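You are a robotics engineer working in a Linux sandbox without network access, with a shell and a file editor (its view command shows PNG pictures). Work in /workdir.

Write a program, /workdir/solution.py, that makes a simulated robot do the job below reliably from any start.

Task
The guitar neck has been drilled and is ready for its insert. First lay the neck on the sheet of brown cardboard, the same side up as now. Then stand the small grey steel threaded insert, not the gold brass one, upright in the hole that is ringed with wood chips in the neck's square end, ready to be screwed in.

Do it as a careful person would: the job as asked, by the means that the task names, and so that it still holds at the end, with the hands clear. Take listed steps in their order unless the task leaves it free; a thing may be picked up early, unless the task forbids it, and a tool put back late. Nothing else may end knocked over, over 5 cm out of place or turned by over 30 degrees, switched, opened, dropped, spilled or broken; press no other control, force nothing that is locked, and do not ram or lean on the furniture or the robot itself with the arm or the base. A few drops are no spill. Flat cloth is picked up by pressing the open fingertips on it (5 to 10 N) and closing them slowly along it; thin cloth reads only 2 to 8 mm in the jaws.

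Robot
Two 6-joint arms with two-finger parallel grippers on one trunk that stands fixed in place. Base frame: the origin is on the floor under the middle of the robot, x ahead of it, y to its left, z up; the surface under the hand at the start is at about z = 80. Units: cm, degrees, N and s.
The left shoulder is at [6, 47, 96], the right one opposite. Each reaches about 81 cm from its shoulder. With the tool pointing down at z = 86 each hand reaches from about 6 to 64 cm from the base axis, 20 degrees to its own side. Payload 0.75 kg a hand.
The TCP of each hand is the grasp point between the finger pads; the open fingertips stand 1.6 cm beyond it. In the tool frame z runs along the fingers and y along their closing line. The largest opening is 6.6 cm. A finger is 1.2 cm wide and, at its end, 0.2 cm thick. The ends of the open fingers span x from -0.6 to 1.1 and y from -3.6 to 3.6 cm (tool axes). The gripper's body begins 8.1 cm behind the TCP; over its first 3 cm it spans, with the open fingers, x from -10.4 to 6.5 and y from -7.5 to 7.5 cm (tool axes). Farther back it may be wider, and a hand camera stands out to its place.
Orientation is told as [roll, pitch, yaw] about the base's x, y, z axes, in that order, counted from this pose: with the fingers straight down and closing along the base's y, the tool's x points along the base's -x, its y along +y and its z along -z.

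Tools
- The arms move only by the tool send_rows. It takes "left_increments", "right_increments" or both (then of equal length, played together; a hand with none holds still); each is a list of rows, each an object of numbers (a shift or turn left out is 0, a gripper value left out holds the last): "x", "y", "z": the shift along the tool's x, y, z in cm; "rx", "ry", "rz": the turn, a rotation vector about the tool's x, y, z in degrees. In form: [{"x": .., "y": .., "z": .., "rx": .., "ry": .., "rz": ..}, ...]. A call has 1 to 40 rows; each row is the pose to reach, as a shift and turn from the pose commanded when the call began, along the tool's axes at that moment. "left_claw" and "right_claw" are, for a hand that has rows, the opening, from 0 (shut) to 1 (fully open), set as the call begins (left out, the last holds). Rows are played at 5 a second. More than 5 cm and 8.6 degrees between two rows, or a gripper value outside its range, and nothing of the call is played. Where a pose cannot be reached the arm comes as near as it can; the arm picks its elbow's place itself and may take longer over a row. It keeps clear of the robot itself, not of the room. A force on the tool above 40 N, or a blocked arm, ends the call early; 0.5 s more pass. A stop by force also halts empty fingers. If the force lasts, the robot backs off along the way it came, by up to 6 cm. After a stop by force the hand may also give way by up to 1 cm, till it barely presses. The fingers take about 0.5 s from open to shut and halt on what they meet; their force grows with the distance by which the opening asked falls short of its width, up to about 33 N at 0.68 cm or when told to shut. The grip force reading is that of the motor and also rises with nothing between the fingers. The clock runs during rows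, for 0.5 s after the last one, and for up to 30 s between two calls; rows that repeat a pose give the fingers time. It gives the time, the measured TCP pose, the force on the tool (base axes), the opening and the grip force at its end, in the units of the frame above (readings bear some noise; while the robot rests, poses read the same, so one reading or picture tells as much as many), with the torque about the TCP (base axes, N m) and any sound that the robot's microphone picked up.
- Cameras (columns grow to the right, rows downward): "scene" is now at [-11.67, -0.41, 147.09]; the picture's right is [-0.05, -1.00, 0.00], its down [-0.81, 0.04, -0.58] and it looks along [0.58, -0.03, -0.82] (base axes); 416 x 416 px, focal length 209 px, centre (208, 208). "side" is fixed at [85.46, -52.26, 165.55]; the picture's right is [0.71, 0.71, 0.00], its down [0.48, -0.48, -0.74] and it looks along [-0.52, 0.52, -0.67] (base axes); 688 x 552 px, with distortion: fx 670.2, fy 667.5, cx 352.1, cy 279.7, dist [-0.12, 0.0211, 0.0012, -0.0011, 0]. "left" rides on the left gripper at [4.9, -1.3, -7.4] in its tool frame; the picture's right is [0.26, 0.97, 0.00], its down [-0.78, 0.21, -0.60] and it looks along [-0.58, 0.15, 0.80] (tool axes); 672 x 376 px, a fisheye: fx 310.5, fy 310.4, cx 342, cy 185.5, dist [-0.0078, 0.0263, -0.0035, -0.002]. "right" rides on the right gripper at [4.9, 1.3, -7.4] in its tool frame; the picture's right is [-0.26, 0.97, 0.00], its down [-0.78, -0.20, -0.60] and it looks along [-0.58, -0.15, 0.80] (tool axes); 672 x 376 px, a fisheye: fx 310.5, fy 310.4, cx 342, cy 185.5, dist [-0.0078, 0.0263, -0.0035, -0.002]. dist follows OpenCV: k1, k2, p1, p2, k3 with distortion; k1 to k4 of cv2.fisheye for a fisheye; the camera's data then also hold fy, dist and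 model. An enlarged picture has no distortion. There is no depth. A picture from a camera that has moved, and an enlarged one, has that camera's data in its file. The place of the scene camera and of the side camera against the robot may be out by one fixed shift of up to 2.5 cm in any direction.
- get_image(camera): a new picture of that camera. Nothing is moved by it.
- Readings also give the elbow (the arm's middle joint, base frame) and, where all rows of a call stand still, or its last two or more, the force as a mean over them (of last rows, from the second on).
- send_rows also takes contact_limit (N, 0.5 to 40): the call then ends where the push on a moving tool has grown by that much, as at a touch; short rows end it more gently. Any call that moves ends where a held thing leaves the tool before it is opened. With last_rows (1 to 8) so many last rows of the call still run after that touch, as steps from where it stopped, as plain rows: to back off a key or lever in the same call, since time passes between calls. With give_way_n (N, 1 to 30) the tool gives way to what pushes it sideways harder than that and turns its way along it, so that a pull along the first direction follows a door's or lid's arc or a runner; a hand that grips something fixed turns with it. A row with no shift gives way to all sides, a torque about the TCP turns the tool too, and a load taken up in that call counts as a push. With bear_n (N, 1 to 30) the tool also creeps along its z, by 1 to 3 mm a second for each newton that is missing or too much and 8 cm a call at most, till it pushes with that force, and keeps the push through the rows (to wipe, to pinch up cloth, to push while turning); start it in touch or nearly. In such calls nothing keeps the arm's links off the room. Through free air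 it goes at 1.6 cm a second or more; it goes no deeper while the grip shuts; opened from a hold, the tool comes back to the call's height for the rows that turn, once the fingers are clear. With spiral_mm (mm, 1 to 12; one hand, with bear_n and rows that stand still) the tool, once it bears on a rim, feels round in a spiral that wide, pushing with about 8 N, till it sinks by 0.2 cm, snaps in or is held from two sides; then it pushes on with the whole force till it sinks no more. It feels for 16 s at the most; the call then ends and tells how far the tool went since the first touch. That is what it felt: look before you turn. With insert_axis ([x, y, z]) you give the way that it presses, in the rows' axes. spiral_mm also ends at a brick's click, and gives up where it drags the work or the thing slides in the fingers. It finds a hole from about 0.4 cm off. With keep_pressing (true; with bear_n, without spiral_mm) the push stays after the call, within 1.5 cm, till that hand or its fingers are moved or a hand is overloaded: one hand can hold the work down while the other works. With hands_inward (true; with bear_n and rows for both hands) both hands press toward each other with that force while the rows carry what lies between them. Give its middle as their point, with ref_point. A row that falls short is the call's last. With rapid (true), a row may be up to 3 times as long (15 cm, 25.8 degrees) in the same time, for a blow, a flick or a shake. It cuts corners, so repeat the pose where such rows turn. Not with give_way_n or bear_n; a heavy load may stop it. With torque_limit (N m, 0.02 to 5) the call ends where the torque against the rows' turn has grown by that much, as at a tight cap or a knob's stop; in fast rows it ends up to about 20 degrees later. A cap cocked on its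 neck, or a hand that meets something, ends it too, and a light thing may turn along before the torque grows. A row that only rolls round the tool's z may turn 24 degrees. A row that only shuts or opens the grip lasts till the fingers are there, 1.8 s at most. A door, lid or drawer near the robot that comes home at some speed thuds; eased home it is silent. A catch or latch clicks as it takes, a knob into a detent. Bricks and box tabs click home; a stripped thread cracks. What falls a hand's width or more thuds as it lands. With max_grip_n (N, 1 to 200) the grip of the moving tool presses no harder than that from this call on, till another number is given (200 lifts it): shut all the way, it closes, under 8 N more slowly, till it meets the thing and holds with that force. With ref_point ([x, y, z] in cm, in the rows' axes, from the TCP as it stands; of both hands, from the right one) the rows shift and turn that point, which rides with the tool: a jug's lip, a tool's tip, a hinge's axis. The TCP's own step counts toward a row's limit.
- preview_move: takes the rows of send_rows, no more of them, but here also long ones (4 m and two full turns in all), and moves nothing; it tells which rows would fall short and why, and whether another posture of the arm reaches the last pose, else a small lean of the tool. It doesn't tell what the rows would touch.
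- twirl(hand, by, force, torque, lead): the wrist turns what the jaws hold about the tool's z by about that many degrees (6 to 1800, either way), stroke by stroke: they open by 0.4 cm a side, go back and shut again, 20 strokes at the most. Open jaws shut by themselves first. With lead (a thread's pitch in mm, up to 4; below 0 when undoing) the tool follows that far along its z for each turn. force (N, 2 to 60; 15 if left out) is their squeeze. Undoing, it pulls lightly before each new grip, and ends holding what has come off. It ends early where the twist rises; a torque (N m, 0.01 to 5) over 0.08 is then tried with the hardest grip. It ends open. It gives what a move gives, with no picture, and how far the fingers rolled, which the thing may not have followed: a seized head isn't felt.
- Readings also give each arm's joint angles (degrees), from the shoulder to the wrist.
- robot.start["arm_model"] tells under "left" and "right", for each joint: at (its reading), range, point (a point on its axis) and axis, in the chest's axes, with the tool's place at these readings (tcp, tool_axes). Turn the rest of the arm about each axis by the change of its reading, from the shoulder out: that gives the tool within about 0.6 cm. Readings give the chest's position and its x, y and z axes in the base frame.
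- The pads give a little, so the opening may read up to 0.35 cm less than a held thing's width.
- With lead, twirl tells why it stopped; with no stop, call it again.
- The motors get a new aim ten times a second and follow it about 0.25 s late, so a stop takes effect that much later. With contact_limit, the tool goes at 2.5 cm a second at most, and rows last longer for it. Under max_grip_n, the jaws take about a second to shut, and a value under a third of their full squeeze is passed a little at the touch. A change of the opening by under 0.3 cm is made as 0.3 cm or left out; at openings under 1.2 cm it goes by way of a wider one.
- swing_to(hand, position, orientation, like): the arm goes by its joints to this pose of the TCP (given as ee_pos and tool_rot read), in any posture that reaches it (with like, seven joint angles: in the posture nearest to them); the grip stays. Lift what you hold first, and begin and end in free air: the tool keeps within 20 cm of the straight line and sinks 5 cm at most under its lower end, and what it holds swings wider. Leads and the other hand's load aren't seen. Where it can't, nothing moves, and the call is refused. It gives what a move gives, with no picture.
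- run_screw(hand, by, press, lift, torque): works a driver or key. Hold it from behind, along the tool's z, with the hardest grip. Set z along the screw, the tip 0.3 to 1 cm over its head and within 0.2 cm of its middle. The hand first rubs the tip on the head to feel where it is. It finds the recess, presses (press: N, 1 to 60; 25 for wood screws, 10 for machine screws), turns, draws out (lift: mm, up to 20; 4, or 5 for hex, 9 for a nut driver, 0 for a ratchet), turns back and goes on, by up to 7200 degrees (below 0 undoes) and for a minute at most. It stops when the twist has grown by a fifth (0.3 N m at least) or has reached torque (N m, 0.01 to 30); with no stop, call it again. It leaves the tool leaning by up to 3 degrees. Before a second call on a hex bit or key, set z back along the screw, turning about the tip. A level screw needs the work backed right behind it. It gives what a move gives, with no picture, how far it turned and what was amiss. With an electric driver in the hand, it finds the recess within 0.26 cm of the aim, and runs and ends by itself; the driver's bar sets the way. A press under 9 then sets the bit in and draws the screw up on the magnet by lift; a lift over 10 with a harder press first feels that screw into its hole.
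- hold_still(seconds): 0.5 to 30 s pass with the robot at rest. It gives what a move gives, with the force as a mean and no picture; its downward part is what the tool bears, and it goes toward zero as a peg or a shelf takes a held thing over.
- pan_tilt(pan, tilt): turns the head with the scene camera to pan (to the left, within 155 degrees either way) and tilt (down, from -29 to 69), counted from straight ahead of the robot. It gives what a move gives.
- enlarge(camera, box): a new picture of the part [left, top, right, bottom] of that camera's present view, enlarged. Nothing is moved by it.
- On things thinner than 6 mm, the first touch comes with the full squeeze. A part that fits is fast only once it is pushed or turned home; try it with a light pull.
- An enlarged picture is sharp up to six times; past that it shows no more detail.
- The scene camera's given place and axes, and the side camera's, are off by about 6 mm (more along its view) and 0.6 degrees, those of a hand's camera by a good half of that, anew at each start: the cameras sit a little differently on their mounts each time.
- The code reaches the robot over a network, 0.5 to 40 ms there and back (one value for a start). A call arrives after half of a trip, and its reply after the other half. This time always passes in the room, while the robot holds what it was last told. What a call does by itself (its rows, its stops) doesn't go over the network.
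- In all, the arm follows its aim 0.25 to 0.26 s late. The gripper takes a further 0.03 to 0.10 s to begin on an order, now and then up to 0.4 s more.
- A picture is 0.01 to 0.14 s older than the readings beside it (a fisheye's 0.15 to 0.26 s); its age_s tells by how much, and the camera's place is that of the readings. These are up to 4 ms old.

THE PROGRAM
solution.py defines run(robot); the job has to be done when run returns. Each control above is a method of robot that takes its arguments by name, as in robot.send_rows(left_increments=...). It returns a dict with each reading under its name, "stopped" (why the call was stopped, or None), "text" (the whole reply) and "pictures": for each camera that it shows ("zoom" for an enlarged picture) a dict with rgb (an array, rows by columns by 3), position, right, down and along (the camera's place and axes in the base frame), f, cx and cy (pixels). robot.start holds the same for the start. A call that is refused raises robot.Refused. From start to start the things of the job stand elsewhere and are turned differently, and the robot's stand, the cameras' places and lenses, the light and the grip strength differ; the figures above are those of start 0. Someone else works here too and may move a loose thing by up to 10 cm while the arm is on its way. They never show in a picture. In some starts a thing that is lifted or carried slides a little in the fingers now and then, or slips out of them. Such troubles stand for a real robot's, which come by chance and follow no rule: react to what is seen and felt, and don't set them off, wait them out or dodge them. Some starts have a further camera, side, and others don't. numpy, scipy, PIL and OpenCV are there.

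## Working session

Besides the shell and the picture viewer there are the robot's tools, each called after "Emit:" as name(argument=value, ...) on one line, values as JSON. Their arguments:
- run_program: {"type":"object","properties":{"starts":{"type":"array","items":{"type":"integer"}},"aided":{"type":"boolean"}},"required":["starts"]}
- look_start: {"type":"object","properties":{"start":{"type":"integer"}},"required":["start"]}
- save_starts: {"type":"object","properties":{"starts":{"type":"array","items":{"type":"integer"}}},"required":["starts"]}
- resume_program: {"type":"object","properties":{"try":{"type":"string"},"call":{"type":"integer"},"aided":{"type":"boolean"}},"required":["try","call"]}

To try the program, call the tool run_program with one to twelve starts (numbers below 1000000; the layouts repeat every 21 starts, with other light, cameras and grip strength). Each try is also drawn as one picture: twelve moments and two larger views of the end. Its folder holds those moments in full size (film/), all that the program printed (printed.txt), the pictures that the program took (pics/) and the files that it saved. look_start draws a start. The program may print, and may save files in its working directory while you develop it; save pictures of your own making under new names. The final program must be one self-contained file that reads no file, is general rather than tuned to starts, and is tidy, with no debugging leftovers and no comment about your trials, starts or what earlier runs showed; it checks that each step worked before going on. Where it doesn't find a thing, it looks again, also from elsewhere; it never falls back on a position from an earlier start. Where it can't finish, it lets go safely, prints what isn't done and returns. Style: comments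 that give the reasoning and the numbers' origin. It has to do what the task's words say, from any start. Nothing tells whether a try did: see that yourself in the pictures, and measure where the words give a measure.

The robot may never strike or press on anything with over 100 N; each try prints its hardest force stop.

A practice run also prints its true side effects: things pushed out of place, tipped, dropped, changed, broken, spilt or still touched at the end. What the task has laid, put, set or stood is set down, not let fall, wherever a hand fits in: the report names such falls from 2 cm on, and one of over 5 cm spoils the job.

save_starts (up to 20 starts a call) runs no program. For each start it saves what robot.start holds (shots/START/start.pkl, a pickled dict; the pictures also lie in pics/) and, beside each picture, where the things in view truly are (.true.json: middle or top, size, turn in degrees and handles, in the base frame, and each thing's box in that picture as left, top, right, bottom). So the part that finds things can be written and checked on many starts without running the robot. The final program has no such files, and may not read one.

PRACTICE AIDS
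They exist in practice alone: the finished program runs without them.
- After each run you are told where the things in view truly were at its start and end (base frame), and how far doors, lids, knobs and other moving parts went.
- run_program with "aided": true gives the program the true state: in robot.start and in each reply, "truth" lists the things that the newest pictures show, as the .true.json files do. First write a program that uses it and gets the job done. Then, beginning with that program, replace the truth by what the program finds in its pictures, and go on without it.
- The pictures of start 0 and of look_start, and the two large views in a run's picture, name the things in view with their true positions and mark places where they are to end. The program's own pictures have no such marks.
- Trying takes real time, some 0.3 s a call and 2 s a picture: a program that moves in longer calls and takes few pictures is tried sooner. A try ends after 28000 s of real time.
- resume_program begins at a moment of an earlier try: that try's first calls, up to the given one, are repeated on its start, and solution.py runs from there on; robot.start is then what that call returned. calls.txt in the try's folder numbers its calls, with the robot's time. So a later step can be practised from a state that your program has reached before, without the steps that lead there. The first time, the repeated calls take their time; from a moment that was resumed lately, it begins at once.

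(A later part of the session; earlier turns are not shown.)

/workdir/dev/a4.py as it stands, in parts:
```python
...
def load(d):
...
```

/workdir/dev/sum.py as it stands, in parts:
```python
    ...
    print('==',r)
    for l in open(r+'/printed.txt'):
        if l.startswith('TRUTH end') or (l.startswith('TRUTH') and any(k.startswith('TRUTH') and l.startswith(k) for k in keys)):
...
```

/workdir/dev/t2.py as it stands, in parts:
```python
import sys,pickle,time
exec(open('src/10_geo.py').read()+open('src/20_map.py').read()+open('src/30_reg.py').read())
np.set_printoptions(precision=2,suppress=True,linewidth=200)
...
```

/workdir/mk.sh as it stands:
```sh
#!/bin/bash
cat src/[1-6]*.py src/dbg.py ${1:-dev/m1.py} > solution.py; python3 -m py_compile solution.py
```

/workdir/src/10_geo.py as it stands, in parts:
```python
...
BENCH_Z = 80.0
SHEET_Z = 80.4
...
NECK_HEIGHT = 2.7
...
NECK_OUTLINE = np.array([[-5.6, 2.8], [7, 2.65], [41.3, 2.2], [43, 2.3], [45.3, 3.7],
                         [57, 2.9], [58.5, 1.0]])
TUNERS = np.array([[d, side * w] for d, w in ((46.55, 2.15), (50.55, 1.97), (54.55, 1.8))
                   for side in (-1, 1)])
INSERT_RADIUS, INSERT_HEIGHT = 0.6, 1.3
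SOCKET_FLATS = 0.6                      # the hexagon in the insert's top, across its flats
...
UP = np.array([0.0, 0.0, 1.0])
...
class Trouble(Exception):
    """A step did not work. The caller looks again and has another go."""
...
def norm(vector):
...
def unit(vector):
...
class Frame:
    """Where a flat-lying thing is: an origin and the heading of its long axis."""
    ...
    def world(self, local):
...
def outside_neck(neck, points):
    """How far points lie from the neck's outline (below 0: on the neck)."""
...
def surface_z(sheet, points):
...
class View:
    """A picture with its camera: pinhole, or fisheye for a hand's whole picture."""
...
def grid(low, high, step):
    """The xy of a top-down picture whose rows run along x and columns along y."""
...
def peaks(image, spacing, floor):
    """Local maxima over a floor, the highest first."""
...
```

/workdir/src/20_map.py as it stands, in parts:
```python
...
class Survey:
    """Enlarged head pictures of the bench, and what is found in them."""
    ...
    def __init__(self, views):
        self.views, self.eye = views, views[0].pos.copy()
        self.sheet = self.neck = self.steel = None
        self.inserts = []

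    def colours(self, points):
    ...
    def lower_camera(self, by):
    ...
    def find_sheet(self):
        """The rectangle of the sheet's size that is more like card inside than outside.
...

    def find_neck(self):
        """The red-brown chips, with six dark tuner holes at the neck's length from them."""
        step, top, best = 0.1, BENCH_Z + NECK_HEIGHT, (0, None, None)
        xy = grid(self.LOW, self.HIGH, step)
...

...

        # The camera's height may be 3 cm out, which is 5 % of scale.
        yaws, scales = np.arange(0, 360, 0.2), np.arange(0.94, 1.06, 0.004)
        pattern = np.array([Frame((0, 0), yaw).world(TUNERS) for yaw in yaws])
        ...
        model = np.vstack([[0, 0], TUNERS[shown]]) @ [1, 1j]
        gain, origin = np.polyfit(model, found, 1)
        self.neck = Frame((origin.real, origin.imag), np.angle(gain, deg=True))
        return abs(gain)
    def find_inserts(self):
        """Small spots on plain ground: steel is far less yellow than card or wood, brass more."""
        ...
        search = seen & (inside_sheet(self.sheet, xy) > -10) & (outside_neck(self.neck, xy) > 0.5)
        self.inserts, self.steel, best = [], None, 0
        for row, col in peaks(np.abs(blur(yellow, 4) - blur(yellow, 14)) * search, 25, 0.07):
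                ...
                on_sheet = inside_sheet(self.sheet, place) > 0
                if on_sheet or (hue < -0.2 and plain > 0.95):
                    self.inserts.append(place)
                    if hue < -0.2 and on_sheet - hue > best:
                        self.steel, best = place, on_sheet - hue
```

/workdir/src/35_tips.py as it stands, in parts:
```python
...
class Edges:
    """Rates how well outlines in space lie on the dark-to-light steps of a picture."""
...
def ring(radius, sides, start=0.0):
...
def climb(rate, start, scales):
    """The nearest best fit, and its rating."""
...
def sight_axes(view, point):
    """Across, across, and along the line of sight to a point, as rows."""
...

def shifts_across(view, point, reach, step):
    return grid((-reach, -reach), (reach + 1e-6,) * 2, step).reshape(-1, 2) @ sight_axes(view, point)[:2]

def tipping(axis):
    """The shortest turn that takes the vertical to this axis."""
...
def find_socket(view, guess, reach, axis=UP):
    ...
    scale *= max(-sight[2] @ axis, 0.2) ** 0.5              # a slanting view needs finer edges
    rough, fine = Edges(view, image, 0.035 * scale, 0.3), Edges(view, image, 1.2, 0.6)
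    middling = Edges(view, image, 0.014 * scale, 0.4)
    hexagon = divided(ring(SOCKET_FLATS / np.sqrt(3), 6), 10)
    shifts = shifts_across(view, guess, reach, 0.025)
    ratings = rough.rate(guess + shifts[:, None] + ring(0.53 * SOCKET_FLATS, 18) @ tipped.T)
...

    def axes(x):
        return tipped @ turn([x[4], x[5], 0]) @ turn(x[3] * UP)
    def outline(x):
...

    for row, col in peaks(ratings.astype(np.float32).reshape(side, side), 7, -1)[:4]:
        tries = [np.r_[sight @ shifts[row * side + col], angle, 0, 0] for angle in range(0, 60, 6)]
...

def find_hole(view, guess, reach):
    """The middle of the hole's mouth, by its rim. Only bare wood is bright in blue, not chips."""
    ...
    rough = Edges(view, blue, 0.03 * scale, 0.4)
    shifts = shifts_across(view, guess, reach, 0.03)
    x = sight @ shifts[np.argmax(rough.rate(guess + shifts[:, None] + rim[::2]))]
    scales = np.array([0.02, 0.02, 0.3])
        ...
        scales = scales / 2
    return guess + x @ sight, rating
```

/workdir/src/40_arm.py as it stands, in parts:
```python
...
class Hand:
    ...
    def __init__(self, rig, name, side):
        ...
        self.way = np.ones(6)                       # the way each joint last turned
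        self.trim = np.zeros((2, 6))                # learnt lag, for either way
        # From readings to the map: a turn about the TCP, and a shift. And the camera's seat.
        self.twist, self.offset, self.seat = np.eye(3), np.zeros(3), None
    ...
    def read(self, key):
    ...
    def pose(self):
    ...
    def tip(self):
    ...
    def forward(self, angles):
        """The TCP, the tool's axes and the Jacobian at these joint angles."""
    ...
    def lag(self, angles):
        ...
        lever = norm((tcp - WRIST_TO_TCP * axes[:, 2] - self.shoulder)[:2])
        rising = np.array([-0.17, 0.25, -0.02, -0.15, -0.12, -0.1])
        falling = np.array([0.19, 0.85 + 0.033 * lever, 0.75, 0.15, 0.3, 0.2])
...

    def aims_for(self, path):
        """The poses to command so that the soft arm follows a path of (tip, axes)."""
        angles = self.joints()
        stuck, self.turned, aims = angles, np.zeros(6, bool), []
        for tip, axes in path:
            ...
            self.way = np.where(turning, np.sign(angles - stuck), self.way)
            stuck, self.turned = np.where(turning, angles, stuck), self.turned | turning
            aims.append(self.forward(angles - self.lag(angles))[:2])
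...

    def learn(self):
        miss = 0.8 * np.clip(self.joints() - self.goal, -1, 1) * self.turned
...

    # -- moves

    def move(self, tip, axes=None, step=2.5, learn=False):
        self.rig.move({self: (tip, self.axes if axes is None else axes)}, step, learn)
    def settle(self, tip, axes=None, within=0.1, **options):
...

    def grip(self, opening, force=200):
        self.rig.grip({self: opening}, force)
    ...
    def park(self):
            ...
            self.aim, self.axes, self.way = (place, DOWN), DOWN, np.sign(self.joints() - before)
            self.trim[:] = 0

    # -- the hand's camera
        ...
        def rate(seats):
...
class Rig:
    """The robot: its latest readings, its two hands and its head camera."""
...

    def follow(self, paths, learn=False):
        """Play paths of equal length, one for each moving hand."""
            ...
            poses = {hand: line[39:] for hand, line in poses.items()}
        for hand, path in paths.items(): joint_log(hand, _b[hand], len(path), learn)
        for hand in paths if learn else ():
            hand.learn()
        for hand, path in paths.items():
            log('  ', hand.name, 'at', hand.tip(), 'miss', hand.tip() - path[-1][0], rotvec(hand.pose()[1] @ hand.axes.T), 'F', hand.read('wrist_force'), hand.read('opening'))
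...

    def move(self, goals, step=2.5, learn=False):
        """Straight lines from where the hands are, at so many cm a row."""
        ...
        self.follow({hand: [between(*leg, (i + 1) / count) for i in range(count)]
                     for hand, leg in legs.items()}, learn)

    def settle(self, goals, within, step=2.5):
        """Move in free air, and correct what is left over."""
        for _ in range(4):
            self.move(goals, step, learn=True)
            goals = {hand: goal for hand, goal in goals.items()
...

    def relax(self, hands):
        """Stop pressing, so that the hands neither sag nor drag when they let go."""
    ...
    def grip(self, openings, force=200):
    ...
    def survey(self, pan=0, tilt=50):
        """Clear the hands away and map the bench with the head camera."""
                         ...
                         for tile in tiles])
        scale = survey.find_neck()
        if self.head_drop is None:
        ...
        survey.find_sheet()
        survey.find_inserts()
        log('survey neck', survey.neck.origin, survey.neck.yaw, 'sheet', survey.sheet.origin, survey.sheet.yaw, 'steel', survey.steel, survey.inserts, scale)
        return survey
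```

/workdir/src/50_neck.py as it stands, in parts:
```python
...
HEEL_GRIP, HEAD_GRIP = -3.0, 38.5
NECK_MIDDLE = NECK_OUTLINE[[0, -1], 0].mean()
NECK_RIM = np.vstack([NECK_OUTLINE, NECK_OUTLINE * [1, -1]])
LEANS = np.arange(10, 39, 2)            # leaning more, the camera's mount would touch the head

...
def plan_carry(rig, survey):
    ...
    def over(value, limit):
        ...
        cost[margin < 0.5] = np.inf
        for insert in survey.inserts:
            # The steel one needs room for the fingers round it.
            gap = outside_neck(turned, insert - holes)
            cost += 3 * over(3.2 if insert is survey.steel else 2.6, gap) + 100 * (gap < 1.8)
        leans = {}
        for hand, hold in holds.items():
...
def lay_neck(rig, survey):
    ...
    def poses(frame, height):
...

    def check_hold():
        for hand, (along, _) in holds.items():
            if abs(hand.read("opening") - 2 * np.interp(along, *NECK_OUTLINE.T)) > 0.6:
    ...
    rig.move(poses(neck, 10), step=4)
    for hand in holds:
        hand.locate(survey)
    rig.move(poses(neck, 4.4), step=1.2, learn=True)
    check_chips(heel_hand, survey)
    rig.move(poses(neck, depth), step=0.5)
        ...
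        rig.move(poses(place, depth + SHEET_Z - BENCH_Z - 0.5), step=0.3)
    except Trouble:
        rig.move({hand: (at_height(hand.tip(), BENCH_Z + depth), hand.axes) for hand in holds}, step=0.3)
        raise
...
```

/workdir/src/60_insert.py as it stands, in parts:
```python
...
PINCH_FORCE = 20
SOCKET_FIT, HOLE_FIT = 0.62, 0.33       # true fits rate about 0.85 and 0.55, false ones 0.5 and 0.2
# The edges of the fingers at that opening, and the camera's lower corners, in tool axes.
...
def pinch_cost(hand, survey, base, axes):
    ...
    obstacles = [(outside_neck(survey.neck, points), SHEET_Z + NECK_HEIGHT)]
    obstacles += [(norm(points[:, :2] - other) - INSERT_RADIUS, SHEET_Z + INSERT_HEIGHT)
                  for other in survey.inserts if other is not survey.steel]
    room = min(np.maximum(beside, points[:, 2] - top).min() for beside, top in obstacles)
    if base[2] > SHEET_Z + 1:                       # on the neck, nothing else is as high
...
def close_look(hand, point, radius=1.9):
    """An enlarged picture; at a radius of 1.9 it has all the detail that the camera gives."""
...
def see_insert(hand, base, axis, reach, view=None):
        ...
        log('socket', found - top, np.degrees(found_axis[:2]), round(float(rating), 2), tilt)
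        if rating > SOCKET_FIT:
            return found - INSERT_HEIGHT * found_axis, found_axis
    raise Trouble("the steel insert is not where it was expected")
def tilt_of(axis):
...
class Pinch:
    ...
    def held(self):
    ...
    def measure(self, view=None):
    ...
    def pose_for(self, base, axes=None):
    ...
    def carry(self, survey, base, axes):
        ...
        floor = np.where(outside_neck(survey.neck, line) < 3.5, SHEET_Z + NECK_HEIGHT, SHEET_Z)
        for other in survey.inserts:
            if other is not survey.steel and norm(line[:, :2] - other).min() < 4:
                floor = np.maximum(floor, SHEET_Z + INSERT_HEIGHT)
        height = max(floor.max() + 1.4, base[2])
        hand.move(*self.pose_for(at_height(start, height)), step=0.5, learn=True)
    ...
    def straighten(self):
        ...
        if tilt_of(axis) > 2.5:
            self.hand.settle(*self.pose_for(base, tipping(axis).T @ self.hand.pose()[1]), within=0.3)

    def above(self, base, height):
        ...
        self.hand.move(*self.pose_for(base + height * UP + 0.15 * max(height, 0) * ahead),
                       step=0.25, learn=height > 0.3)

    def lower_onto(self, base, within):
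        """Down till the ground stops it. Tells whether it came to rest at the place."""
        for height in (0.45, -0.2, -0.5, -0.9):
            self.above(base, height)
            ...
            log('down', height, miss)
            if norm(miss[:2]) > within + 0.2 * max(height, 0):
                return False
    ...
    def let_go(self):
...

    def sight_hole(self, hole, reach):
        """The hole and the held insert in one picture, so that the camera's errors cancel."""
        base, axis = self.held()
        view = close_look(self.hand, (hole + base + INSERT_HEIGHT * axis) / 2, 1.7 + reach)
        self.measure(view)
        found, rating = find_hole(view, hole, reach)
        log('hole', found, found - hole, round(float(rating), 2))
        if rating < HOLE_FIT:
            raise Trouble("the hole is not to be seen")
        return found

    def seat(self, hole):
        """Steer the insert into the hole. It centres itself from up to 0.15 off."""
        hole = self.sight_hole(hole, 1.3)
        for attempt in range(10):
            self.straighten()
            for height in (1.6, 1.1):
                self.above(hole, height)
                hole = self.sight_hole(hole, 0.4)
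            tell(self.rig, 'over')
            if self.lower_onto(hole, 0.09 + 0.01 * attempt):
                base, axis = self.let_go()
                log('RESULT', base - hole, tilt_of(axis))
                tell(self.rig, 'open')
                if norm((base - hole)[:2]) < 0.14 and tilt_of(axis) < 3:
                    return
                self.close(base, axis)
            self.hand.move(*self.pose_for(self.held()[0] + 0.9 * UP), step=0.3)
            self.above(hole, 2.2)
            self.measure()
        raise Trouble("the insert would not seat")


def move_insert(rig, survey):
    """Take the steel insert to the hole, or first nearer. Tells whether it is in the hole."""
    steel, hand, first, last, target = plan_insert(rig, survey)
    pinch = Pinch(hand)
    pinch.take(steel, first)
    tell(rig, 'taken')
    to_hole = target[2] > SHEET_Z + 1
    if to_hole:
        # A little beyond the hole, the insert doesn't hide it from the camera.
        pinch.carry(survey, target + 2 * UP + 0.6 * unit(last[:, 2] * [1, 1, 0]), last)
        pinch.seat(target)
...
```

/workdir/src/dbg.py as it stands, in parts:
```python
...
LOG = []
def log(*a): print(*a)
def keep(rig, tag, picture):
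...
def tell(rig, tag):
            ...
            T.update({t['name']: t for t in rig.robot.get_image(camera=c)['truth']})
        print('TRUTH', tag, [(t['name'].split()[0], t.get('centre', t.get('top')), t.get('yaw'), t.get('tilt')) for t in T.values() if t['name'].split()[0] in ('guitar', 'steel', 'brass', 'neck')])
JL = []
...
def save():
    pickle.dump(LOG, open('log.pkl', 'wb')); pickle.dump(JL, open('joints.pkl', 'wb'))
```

View /workdir/v/m.png

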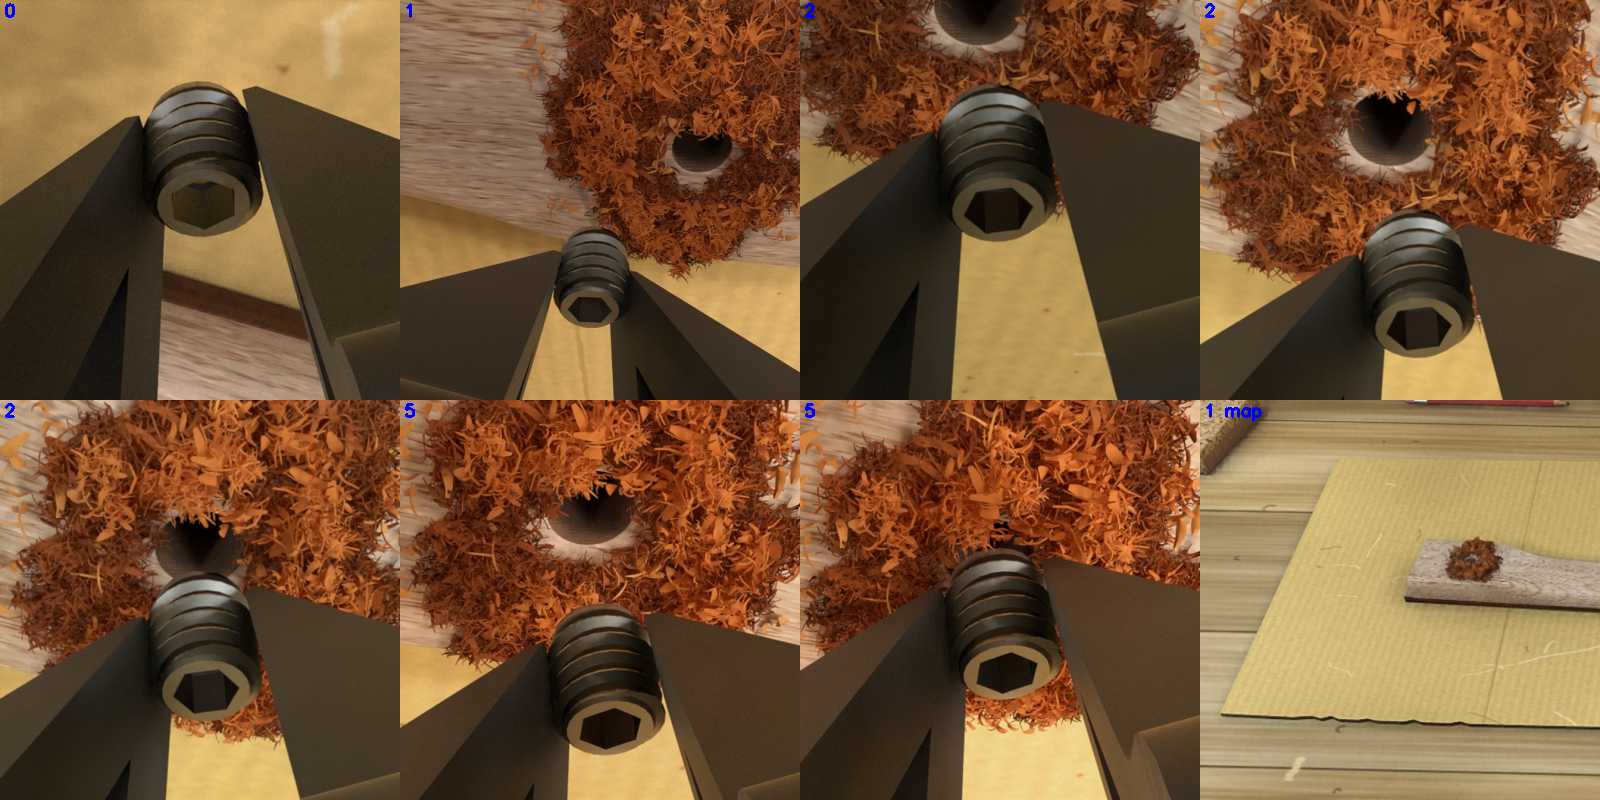

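```bash
cd /workdir; cat > dev/j1.py <<'E'
import pickle,glob,numpy as np,sys
exec(open('src/10_geo.py').read()+open('src/35_tips.py').read()+open('src/40_arm.py').read())
np.set_printoptions(precision=3,suppress=True,linewidth=200)
class R: start=pickle.load(open('shots/0/start.pkl','rb'))
rig=Rig(R); H={'left':rig.left,'right':rig.right}
rows=[]
for f in sorted(glob.glob(sys.argv[1])):
    for i,j in enumerate(pickle.load(open(f,'rb'))):
        h=H[j['h']]; tcp,ax,_=h.forward(j['q']); w=tcp-20*ax[:,2]-h.shoulder
        j.update(f=f,lever=norm(w[:2]),span=norm(w),lean=np.degrees(np.arccos(-ax[2,2])))
        contact=j['tip'][2]<81.3 or (83<j['tip'][2]<83.9 and j['op']<2)
        if not contact and not 4<j['op']<6 and j['way'].any(): rows.append(j)
print(len(rows))
for k in range(6):
  for way in (1,-1):
    S=[j for j in rows if j['way'][k]==way and (j['goal']-j['q0'])[k]*way>[.3,.6,.8,.6,.4,.4][k]]
    y=np.array([(j['q']-j['c'])[k] for j in S]); X=np.array([[1,j['lever']-50,j['lean']-20] for j in S])
    b=np.linalg.lstsq(X,y,rcond=None)[0]; r=y-X@b
    out=[]
    for g in (0,.2,.4,.6,.8):
        t={};e=[]
        for j,v in zip(S,r):
            key=(j['f'],j['h']); e.append(v-t.get(key,0)); t[key]=t.get(key,0)+g*e[-1]
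        out.append(np.std(e))
    sp=np.array([j['span'] for j in S])
    print(k,way,len(S),b,'gains',np.array(out),'span<50,<54,>54',[r[m].std().round(2) if m.any() else None for m in (sp<50,(sp>=50)&(sp<54),sp>=54)])
E
python3 dev/j1.py 'runs/024*/joints.pkl' | sed 's/np.float64//g'
```

```text
155
0 1 37 [-0.173 -0.002 -0.001] gains [0.118 0.12  0.125 0.133 0.143] span<50,<54,>54 [(0.1), (0.12), (0.12)]
0 -1 18 [ 0.098 -0.004  0.006] gains [0.12  0.118 0.12  0.124 0.13 ] span<50,<54,>54 [(0.14), (0.1), (0.06)]
1 1 67 [0.252 0.018 0.003] gains [0.209 0.212 0.223 0.237 0.255] span<50,<54,>54 [(0.11), (0.27), (0.21)]
1 -1 66 [2.708 0.049 0.004] gains [0.186 0.198 0.212 0.225 0.238] span<50,<54,>54 [(0.14), (0.17), (0.21)]
2 1 50 [-0.022  0.     0.001] gains [0.221 0.208 0.204 0.2   0.2  ] span<50,<54,>54 [(0.18), (0.26), (0.24)]
2 -1 75 [ 0.894  0.005 -0.   ] gains [0.446 0.46  0.48  0.503 0.532] span<50,<54,>54 [(0.27), (0.4), (0.49)]
3 1 41 [-0.139  0.006 -0.004] gains [0.2   0.197 0.202 0.21  0.22 ] span<50,<54,>54 [(0.18), (0.23), (0.21)]
3 -1 34 [ 0.081  0.02  -0.011] gains [0.224 0.233 0.241 0.252 0.265] span<50,<54,>54 [(0.21), (0.19), (0.22)]
4 1 53 [-0.182 -0.002  0.002] gains [0.301 0.308 0.32  0.333 0.35 ] span<50,<54,>54 [(0.25), (0.24), (0.33)]
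4 -1 78 [ 0.295  0.008 -0.   ] gains [0.287 0.288 0.297 0.306 0.317] span<50,<54,>54 [(0.23), (0.39), (0.29)]
5 1 47 [-0.086 -0.033  0.014] gains [0.281 0.296 0.314 0.335 0.359] span<50,<54,>54 [(0.36), (0.2), (0.28)]
5 -1 53 [ 0.114 -0.005  0.004] gains [0.277 0.279 0.289 0.304 0.322] span<50,<54,>54 [(0.28), (0.26), (0.25)]
```

```bash
cd /workdir; python3 - <<'E'
def sub(s,a,b,n=1):
    assert s.count(a)>=1,a
    return s.replace(a,b)
def cut(s,a,b,new=''):
    i=s.index(a); j=s.index(b,i); return s[:i]+new+s[j:]
p='src/40_arm.py'; s=open(p).read()
s=sub(s,"        self.trim = np.zeros((2, 6))                # learnt lag, for either way\n","")
s=cut(s,"        rising = np.array([-0.17","    def aims_for",'''        rising = np.array([-0.17, 0.018 * lever - 0.65, -0.02, -0.14, -0.18, -0.1])
        falling = np.array([0.13, 0.049 * lever + 0.26, 0.87, 0.12, 0.29, 0.12])
        return (rising + falling + self.way * (rising - falling)) / 2

''')
s=cut(s,"    def learn(self)","    # -- moves")
s=cut(s,"    def move(self, tip","    def grip(self, opening,",'''    def move(self, tip, axes=None, step=2.5):
        self.rig.move({self: (tip, self.axes if axes is None else axes)}, step)

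''')
s=sub(s,"            self.trim[:] = 0\n","")
s=sub(s,"stuck, self.turned, aims = angles, np.zeros(6, bool), []","stuck, aims = angles, []")
s=sub(s,"stuck, self.turned = np.where(turning, angles, stuck), self.turned | turning","stuck = np.where(turning, angles, stuck)")
s=sub(s,"def follow(self, paths, learn=False)","def follow(self, paths)")
s=sub(s,"len(path), learn)\n        for hand in paths if learn else ():\n            hand.learn()\n","len(path), False)\n")
s=sub(s,"def move(self, goals, step=2.5, learn=False)","def move(self, goals, step=2.5)")
s=sub(s,"for hand, leg in legs.items()}, learn)","for hand, leg in legs.items()})")
s=cut(s,"    def settle(self, goals","    def relax")
s=cut(s,"        scale = survey.find_neck()","        survey.find_inserts()",'''        scale = survey.find_neck(BENCH_Z, leeway=0.06)      # the camera's height may be 3 cm out
        if self.head_drop is None:
            # The neck's known length tells how high the camera really is.
            self.head_drop = (survey.eye[2] - BENCH_Z - NECK_HEIGHT) * (1 - 1 / scale)
            survey.lower_camera(self.head_drop)
        survey.find_sheet()
        survey.find_neck(surface_z(survey.sheet, survey.neck.world([NECK_MIDDLE, 0])), leeway=0.03)
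''')
s=sub(s,"survey.steel, survey.inserts, scale","survey.steel, survey.brass, scale")
open(p,'w').write(s)

p='src/10_geo.py'; s=open(p).read()
s=sub(s,"TUNERS = ","NECK_MIDDLE = NECK_OUTLINE[[0, -1], 0].mean()\nNECK_RIM = np.vstack([NECK_OUTLINE, NECK_OUTLINE * [1, -1]])\nTUNERS = ")
open(p,'w').write(s)

p='src/20_map.py'; s=open(p).read()
s=sub(s,"        self.sheet = self.neck = self.steel = None\n        self.inserts = []\n","        self.sheet = self.neck = self.steel = self.brass = None\n")
s=sub(s,'''    def find_neck(self):
        """The red-brown chips, with six dark tuner holes at the neck's length from them."""
        step, top, best = 0.1, BENCH_Z + NECK_HEIGHT, (0, None, None)''','''    def find_neck(self, ground, leeway):
        """The red-brown chips, with six dark tuner holes at the neck's length from them.

        Returns how much longer than it is the neck looks.
        """
        step, top, best = 0.1, ground + NECK_HEIGHT, (0, None, None)''')
s=sub(s,"        # The camera's height may be 3 cm out, which is 5 % of scale.\n","")
s=sub(s,"np.arange(0.94, 1.06, 0.004)","np.arange(1 - leeway, 1 + leeway, 0.004)")
s=sub(s,'''        gain, origin = np.polyfit(model, found, 1)
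''','''        gain = np.polyfit(model, found, 1)[0]
        # Chips may hide the hole, so along the neck the tuner holes count for more.
        origin = found.mean() - model.mean() * gain / abs(gain)
''')
s=sub(s,"self.inserts, self.steel, best = [], None, 0","steels, brasses = [], []")
s=cut(s,"                if on_sheet or (hue","\n\n\n" if False else "                        self.steel, best = place, on_sheet - hue")
s=sub(s,"                        self.steel, best = place, on_sheet - hue",'''                # Steel reads about -0.4 and brass +0.3. Off the sheet lie other small things.
                if abs(hue) > 0.18 and (on_sheet or plain > 0.95):
                    (steels if hue < 0 else brasses).append((on_sheet + plain + abs(hue), *place))
        self.steel, self.brass = (np.array(max(spots)[1:]) if spots else None
                                  for spots in (steels, brasses))''')
open(p,'w').write(s)

p='src/50_neck.py'; s=open(p).read()
s=cut(s,"NECK_MIDDLE =","LEANS =")
s=sub(s,'''        for insert in survey.inserts:
            # The steel one needs room for the fingers round it.
            gap = outside_neck(turned, insert - holes)
            cost += 3 * over(3.2 if insert is survey.steel else 2.6, gap) + 100 * (gap < 1.8)
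''','''        for insert, room in ((survey.steel, 3.2), (survey.brass, 2.6)):    # fingers go round the steel
            if insert is not None:
                gap = outside_neck(turned, insert - holes)
                cost += 3 * over(room, gap) + 100 * (gap < 1.8)
''')
s=sub(s,"step=1.2, learn=True)\n    check_chips","step=1.2)\n    check_chips")
s=cut(s,"        check_hold()\n        rig.move(poses(neck, depth + lift)","    except Trouble:\n        rig.move({hand",'''        # In stages: after each, what the load has made an arm sag is added to its height.
        sag = dict.fromkeys(holds, 0.2)
        for part in (0, 0.15, 0.4, 0.7, 1):
            check_hold()
            frame = Frame(neck.origin + part * (place.origin - neck.origin),
                          neck.yaw + part * (place.yaw - neck.yaw))
            rig.move({hand: (tip + sag[hand] * UP, axes) for hand, (tip, axes)
                      in poses(frame, depth + lift).items()}, step=1.2 if part else 0.5)
            for hand in holds:
                sag[hand] += 0.6 * (BENCH_Z + depth + lift - hand.tip()[2])
        check_hold()
        rig.move(poses(place, depth + SHEET_Z - BENCH_Z - 0.3), step=0.3)
''')
s=sub(s,"        for hand in holds:\n            hand.trim[:] = 0\n","")
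open(p,'w').write(s)

p='src/35_tips.py'; s=open(p).read()
s=cut(s,"    shifts = shifts_across(view, guess, reach, 0.03)\n    x = sight","    return guess + x @ sight, rating",'''    finer = [Edges(view, blue, 0.012 * scale, 0.5), Edges(view, blue, 1.2, 0.6)]
    fits = []
    for shift in likely_shifts(rough, guess, rim[::2], reach):
        x, scales = sight @ shift, np.array([0.02, 0.02, 0.3])
        for edges in (rough, *finer):
            x, rating = climb(lambda x: edges.rate(guess + x @ sight + rim), x, scales)
            scales = scales / 2
        fits.append((rating * (abs(x[2]) < 1 + reach), x))
    rating, x = max(fits, key=lambda fit: fit[0])
''')
s=cut(s,"def shifts_across","def tipping",'''def likely_shifts(edges, point, outline, reach):
    """The few shifts across the line of sight that lay an outline round a point best on edges."""
    shifts = grid((-reach, -reach), (reach, reach), 0.025) @ sight_axes(edges.view, point)[:2]
    ratings = np.array([edges.rate(point + row[:, None] + outline) for row in shifts], np.float32)
    return [shifts[index] for index in peaks(ratings, 9, -1)[:4]]


''')
s=cut(s,"    shifts = shifts_across(view, guess, reach, 0.025)","    def axes(x)","    fits = []\n\n")
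s=cut(s,"    for row, col in peaks(ratings.astype","def find_hole",'''    for shift in likely_shifts(rough, guess, ring(0.53 * SOCKET_FLATS, 18) @ tipped.T, reach):
        tries = [np.r_[sight @ shift, angle, 0, 0] for angle in range(0, 60, 6)]
        x, scales = max(tries, key=lambda x: rough.rate(outline(x))), np.array([0.02, 0.02, 0.4, 4, 3, 3])
        for edges in (rough, middling, fine):
            x, rating = climb(lambda x: edges.rate(outline(x)), x, scales)
            scales = scales / 2
        fits.append((rating * (abs(x[2]) < 1.5 + reach), x))
    rating, x = max(fits, key=lambda fit: fit[0])
    return guess + x[:3] @ sight, axes(x) @ UP, rating


''')
s=sub(s,"Edges(view, image, 1.2, 0.6)\n    middling","Edges(view, image, 1.2, 0.4)\n    middling")
open(p,'w').write(s)

p='src/60_insert.py'; s=open(p).read()
s=s.replace(", learn=True","")
s=sub(s,"step=0.25, learn=height > 0.3)","step=0.25)")
s=sub(s,'''    obstacles += [(norm(points[:, :2] - other) - INSERT_RADIUS, SHEET_Z + INSERT_HEIGHT)
                  for other in survey.inserts if other is not survey.steel]
''','''    if survey.brass is not None:
        obstacles.append((norm(points[:, :2] - survey.brass) - INSERT_RADIUS, SHEET_Z + INSERT_HEIGHT))
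''')
s=sub(s,'''        for other in survey.inserts:
            if other is not survey.steel and norm(line[:, :2] - other).min() < 4:
                floor = np.maximum(floor, SHEET_Z + INSERT_HEIGHT)
''','''        if survey.brass is not None and norm(line[:, :2] - survey.brass).min() < 4:
            floor = np.maximum(floor, SHEET_Z + INSERT_HEIGHT)
''')
s=sub(s,"self.hand.settle(*self.pose_for(base, tipping(axis).T @ self.hand.pose()[1]), within=0.3)","self.hand.move(*self.pose_for(base, tipping(axis).T @ self.hand.pose()[1]))")
s=sub(s,'''        if rating > SOCKET_FIT:
''','''        as_expected = norm(found - top) < 0.3 and tilt_of(tipping(axis).T @ found_axis) < 5
        dump('socket', view, top, reach, guess, found, found_axis, rating)
        if rating > SOCKET_FIT - 0.2 * as_expected:
''')
s=sub(s,"SOCKET_FIT, HOLE_FIT = 0.62, 0.33","SOCKET_FIT, HOLE_FIT = 0.68, 0.35")
s=cut(s,"    def sight_hole","def move_insert",'''    def sight_hole(self, hole, reach):
        """The hole and the held insert in one picture, so that the camera's errors cancel."""
        base, axis = self.held()
        view = close_look(self.hand, (hole + base + INSERT_HEIGHT * axis) / 2, 1.8 + reach)
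        self.measure(view)
        found, rating = find_hole(view, hole, reach)
        dump('hole', view, hole, reach, found, rating, self.held()[0])
        log('hole', found, found - hole, round(float(rating), 2))
        return found if rating > HOLE_FIT else None

    def aim_at(self, hole):
        """Sight the hole from higher and lower till two looks agree; lower, the insert hides it."""
        last = None
        for height in (2.1, 1.6, 2.1, 1.6, 2.5, 1.8, 2.5, 1.8):
            self.straighten()
            self.above(hole, height)
            found = self.sight_hole(hole, 2.2 if last is None else 0.4)
            if found is not None and last is not None and norm((found - last)[:2]) < 0.12:
                return (found + last) / 2
            hole, last = hole if found is None else found, found
        raise Trouble("the hole is not to be seen")

    def seat(self, hole):
        """Steer the insert into the hole. It centres itself from up to 0.15 off."""
        hole = self.sight_hole(hole, 2.2) if False else hole
        for attempt in range(10):
            hole = self.aim_at(hole)
            tell(self.rig, 'over')
            if self.lower_onto(hole, 0.09 + 0.01 * attempt):
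                base, axis = self.let_go()
                log('RESULT', base - hole, tilt_of(axis))
                tell(self.rig, 'open')
                if norm((base - hole)[:2]) < 0.14 and tilt_of(axis) < 3:
                    return
                self.close(base, axis)
            self.hand.move(*self.pose_for(self.held()[0] + 1.2 * UP), step=0.3)
        raise Trouble("the insert would not seat")


''')
s=sub(s,"        hole = self.sight_hole(hole, 2.2) if False else hole\n","")
s=sub(s,'''        last = None
        for height in (2.1, 1.6, 2.1, 1.6, 2.5, 1.8, 2.5, 1.8):
            self.straighten()
            self.above(hole, height)
            found = self.sight_hole(hole, 2.2 if last is None else 0.4)
            if found is not None and last is not None and norm((found - last)[:2]) < 0.12:
                return (found + last) / 2
            hole, last = hole if found is None else found, found
''','''        last = None
        for height in (2.2, 1.9, 1.5, 2.1, 1.6, 2.5, 1.8, 2.5, 1.8):
            self.above(hole, height)
            found = self.sight_hole(hole, reach)
            if found is not None:
                if last is not None and norm((found - last)[:2]) < 0.12:
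                    return (found + last) / 2
                hole, last, reach = found, found if reach < 1 else None, 0.4
            elif last is None:
                reach = 2.2
            self.straighten()
''')
s=sub(s,"def aim_at(self, hole):","def aim_at(self, hole, reach):")
s=sub(s,"hole = self.aim_at(hole)","hole = self.aim_at(hole, 0.4 if attempt else 2.2)")
s=sub(s,"for height in (0.45, -0.2, -0.5, -0.9):","for height in (0.6, -0.2, -0.5, -0.9):")
s=sub(s,"within + 0.2 * max(height, 0)","within + 0.3 * max(height, 0)")
s=sub(s,'''        # A little beyond the hole, the insert doesn't hide it from the camera.
        pinch.carry(survey, target + 2 * UP + 0.6 * unit(last[:, 2] * [1, 1, 0]), last)''','''        pinch.carry(survey, target + 2.2 * UP, last)''')
open(p,'w').write(s)

p='src/dbg.py'; s=open(p).read()
s=sub(s,"def log(*a): print(*a)","OUT = open('log.txt', 'w')\ndef log(*a): print(*a, file=OUT, flush=True)\nDUMP = []\ndef dump(*a): DUMP.append([vars(x).copy() if isinstance(x, View) else x for x in a])")
s=sub(s,"print('TRUTH'","log('TRUTH'")
s=sub(s,"pickle.dump(JL, open('joints.pkl', 'wb'))","pickle.dump(JL, open('joints.pkl', 'wb')); pickle.dump(DUMP, open('dump.pkl', 'wb'))")
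open(p,'w').write(s)
p='dev/m2.py'; s=open(p).read(); open(p,'w').write(s.replace('print(','log('))
p='dev/sum.py'; s=open(p).read(); open(p,'w').write(s.replace('/printed.txt','/log.txt'))
E
./mk.sh dev/m2.py; cat > dev/t4.py <<'E'
# offline: all surveys of some runs against the truth
import pickle,sys,glob,re,time
exec(open('src/10_geo.py').read()+open('src/20_map.py').read())
np.set_printoptions(precision=2,suppress=True,linewidth=200)
for r in sorted(glob.glob(sys.argv[1])):
    L=pickle.load(open(r+'/log.pkl','rb')); drop=None; print(r)
    Z=[l['pic'] for l in L if l['tag']=='scene_zoom']
    for k in range(0,min(len(Z),16),8):
        t=time.time(); S=Survey([View(p) for p in Z[k:k+8]])
        if drop is not None: S.lower_camera(drop)
        sc=S.find_neck(BENCH_Z,.06)
        if drop is None: drop=(S.eye[2]-82.7)*(1-1/sc); S.lower_camera(drop)
        S.find_sheet(); sc2=S.find_neck(surface_z(S.sheet,S.neck.world([NECK_MIDDLE,0])),.03); S.find_inserts()
        print('  neck',S.neck.origin,round(S.neck.yaw,1),round(sc2,3),'sheet',S.sheet.origin,S.sheet.yaw,'steel',S.steel,'brass',S.brass,round(time.time()-t,1))
E
python3 dev/t4.py 'runs/024*'
```

```text
runs/024_start0
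  neck [27.39 16.03] -92.1 1.0 sheet [58.92 -0.21] 88.5 steel [49.4 -9.2] brass [49.7   0.86] 5.6
  neck [56.16 21.81] -91.3 1.008 sheet [58.91 -0.41] 88.5 steel [49.43 -9.19] brass [49.7   0.88] 5.2
runs/024_start1
  neck [37.46 13.96] -91.7 1.0 sheet [63.71  9.18] 89.0 steel [54.12 -0.08] brass [54.28  9.96] 4.9
  neck [62.89 29.96] -95.7 1.008 sheet [63.71  8.98] 89.0 steel [54.13 -0.11] brass [54.31  9.94] 5.1
runs/024_start2
  neck [20.89 13.58] 89.0 1.0 sheet [52.34  5.24] 91.5 steel [43.73 -3.93] brass [43.48  6.04] 5.0
  neck [ 48.11 -16.31] 86.2 0.995 sheet [52.34  5.44] 91.5 steel [43.81 -3.93] brass [43.57  6.04] 5.0
runs/024_start4
  neck [32.2  18.37] -90.0 1.0 sheet [56.33  5.74] 91.5 steel [65.47 14.56] brass [65.76  4.58] 5.3
  neck [48.3  27.89] -88.7 1.002 sheet [56.33  5.74] 91.5 steel [65.46 14.56] brass [65.67  4.59] 5.6
runs/024_start5
  neck [30.76  6.71] 89.0 1.0 sheet [62.46  6.82] 96.0 steel [54.22 -3.08] brass [53.26  6.89] 5.5
  neck [ 59.37 -14.56] 88.2 1.003 sheet [62.46  6.82] 96.0 steel [54.25 -3.08] brass [53.33  6.87] 5.4
runs/024_start6
  neck [27.72  0.74] -83.8 1.0 sheet [58.42  7.66] 95.0 steel [50.4  -1.75] brass [49.55  8.13] 5.6
  neck [57.03 30.85] -92.9 0.994 sheet [58.58  7.75] 95.5 steel [50.48 -1.77] brass [49.56  8.13] 5.6
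```

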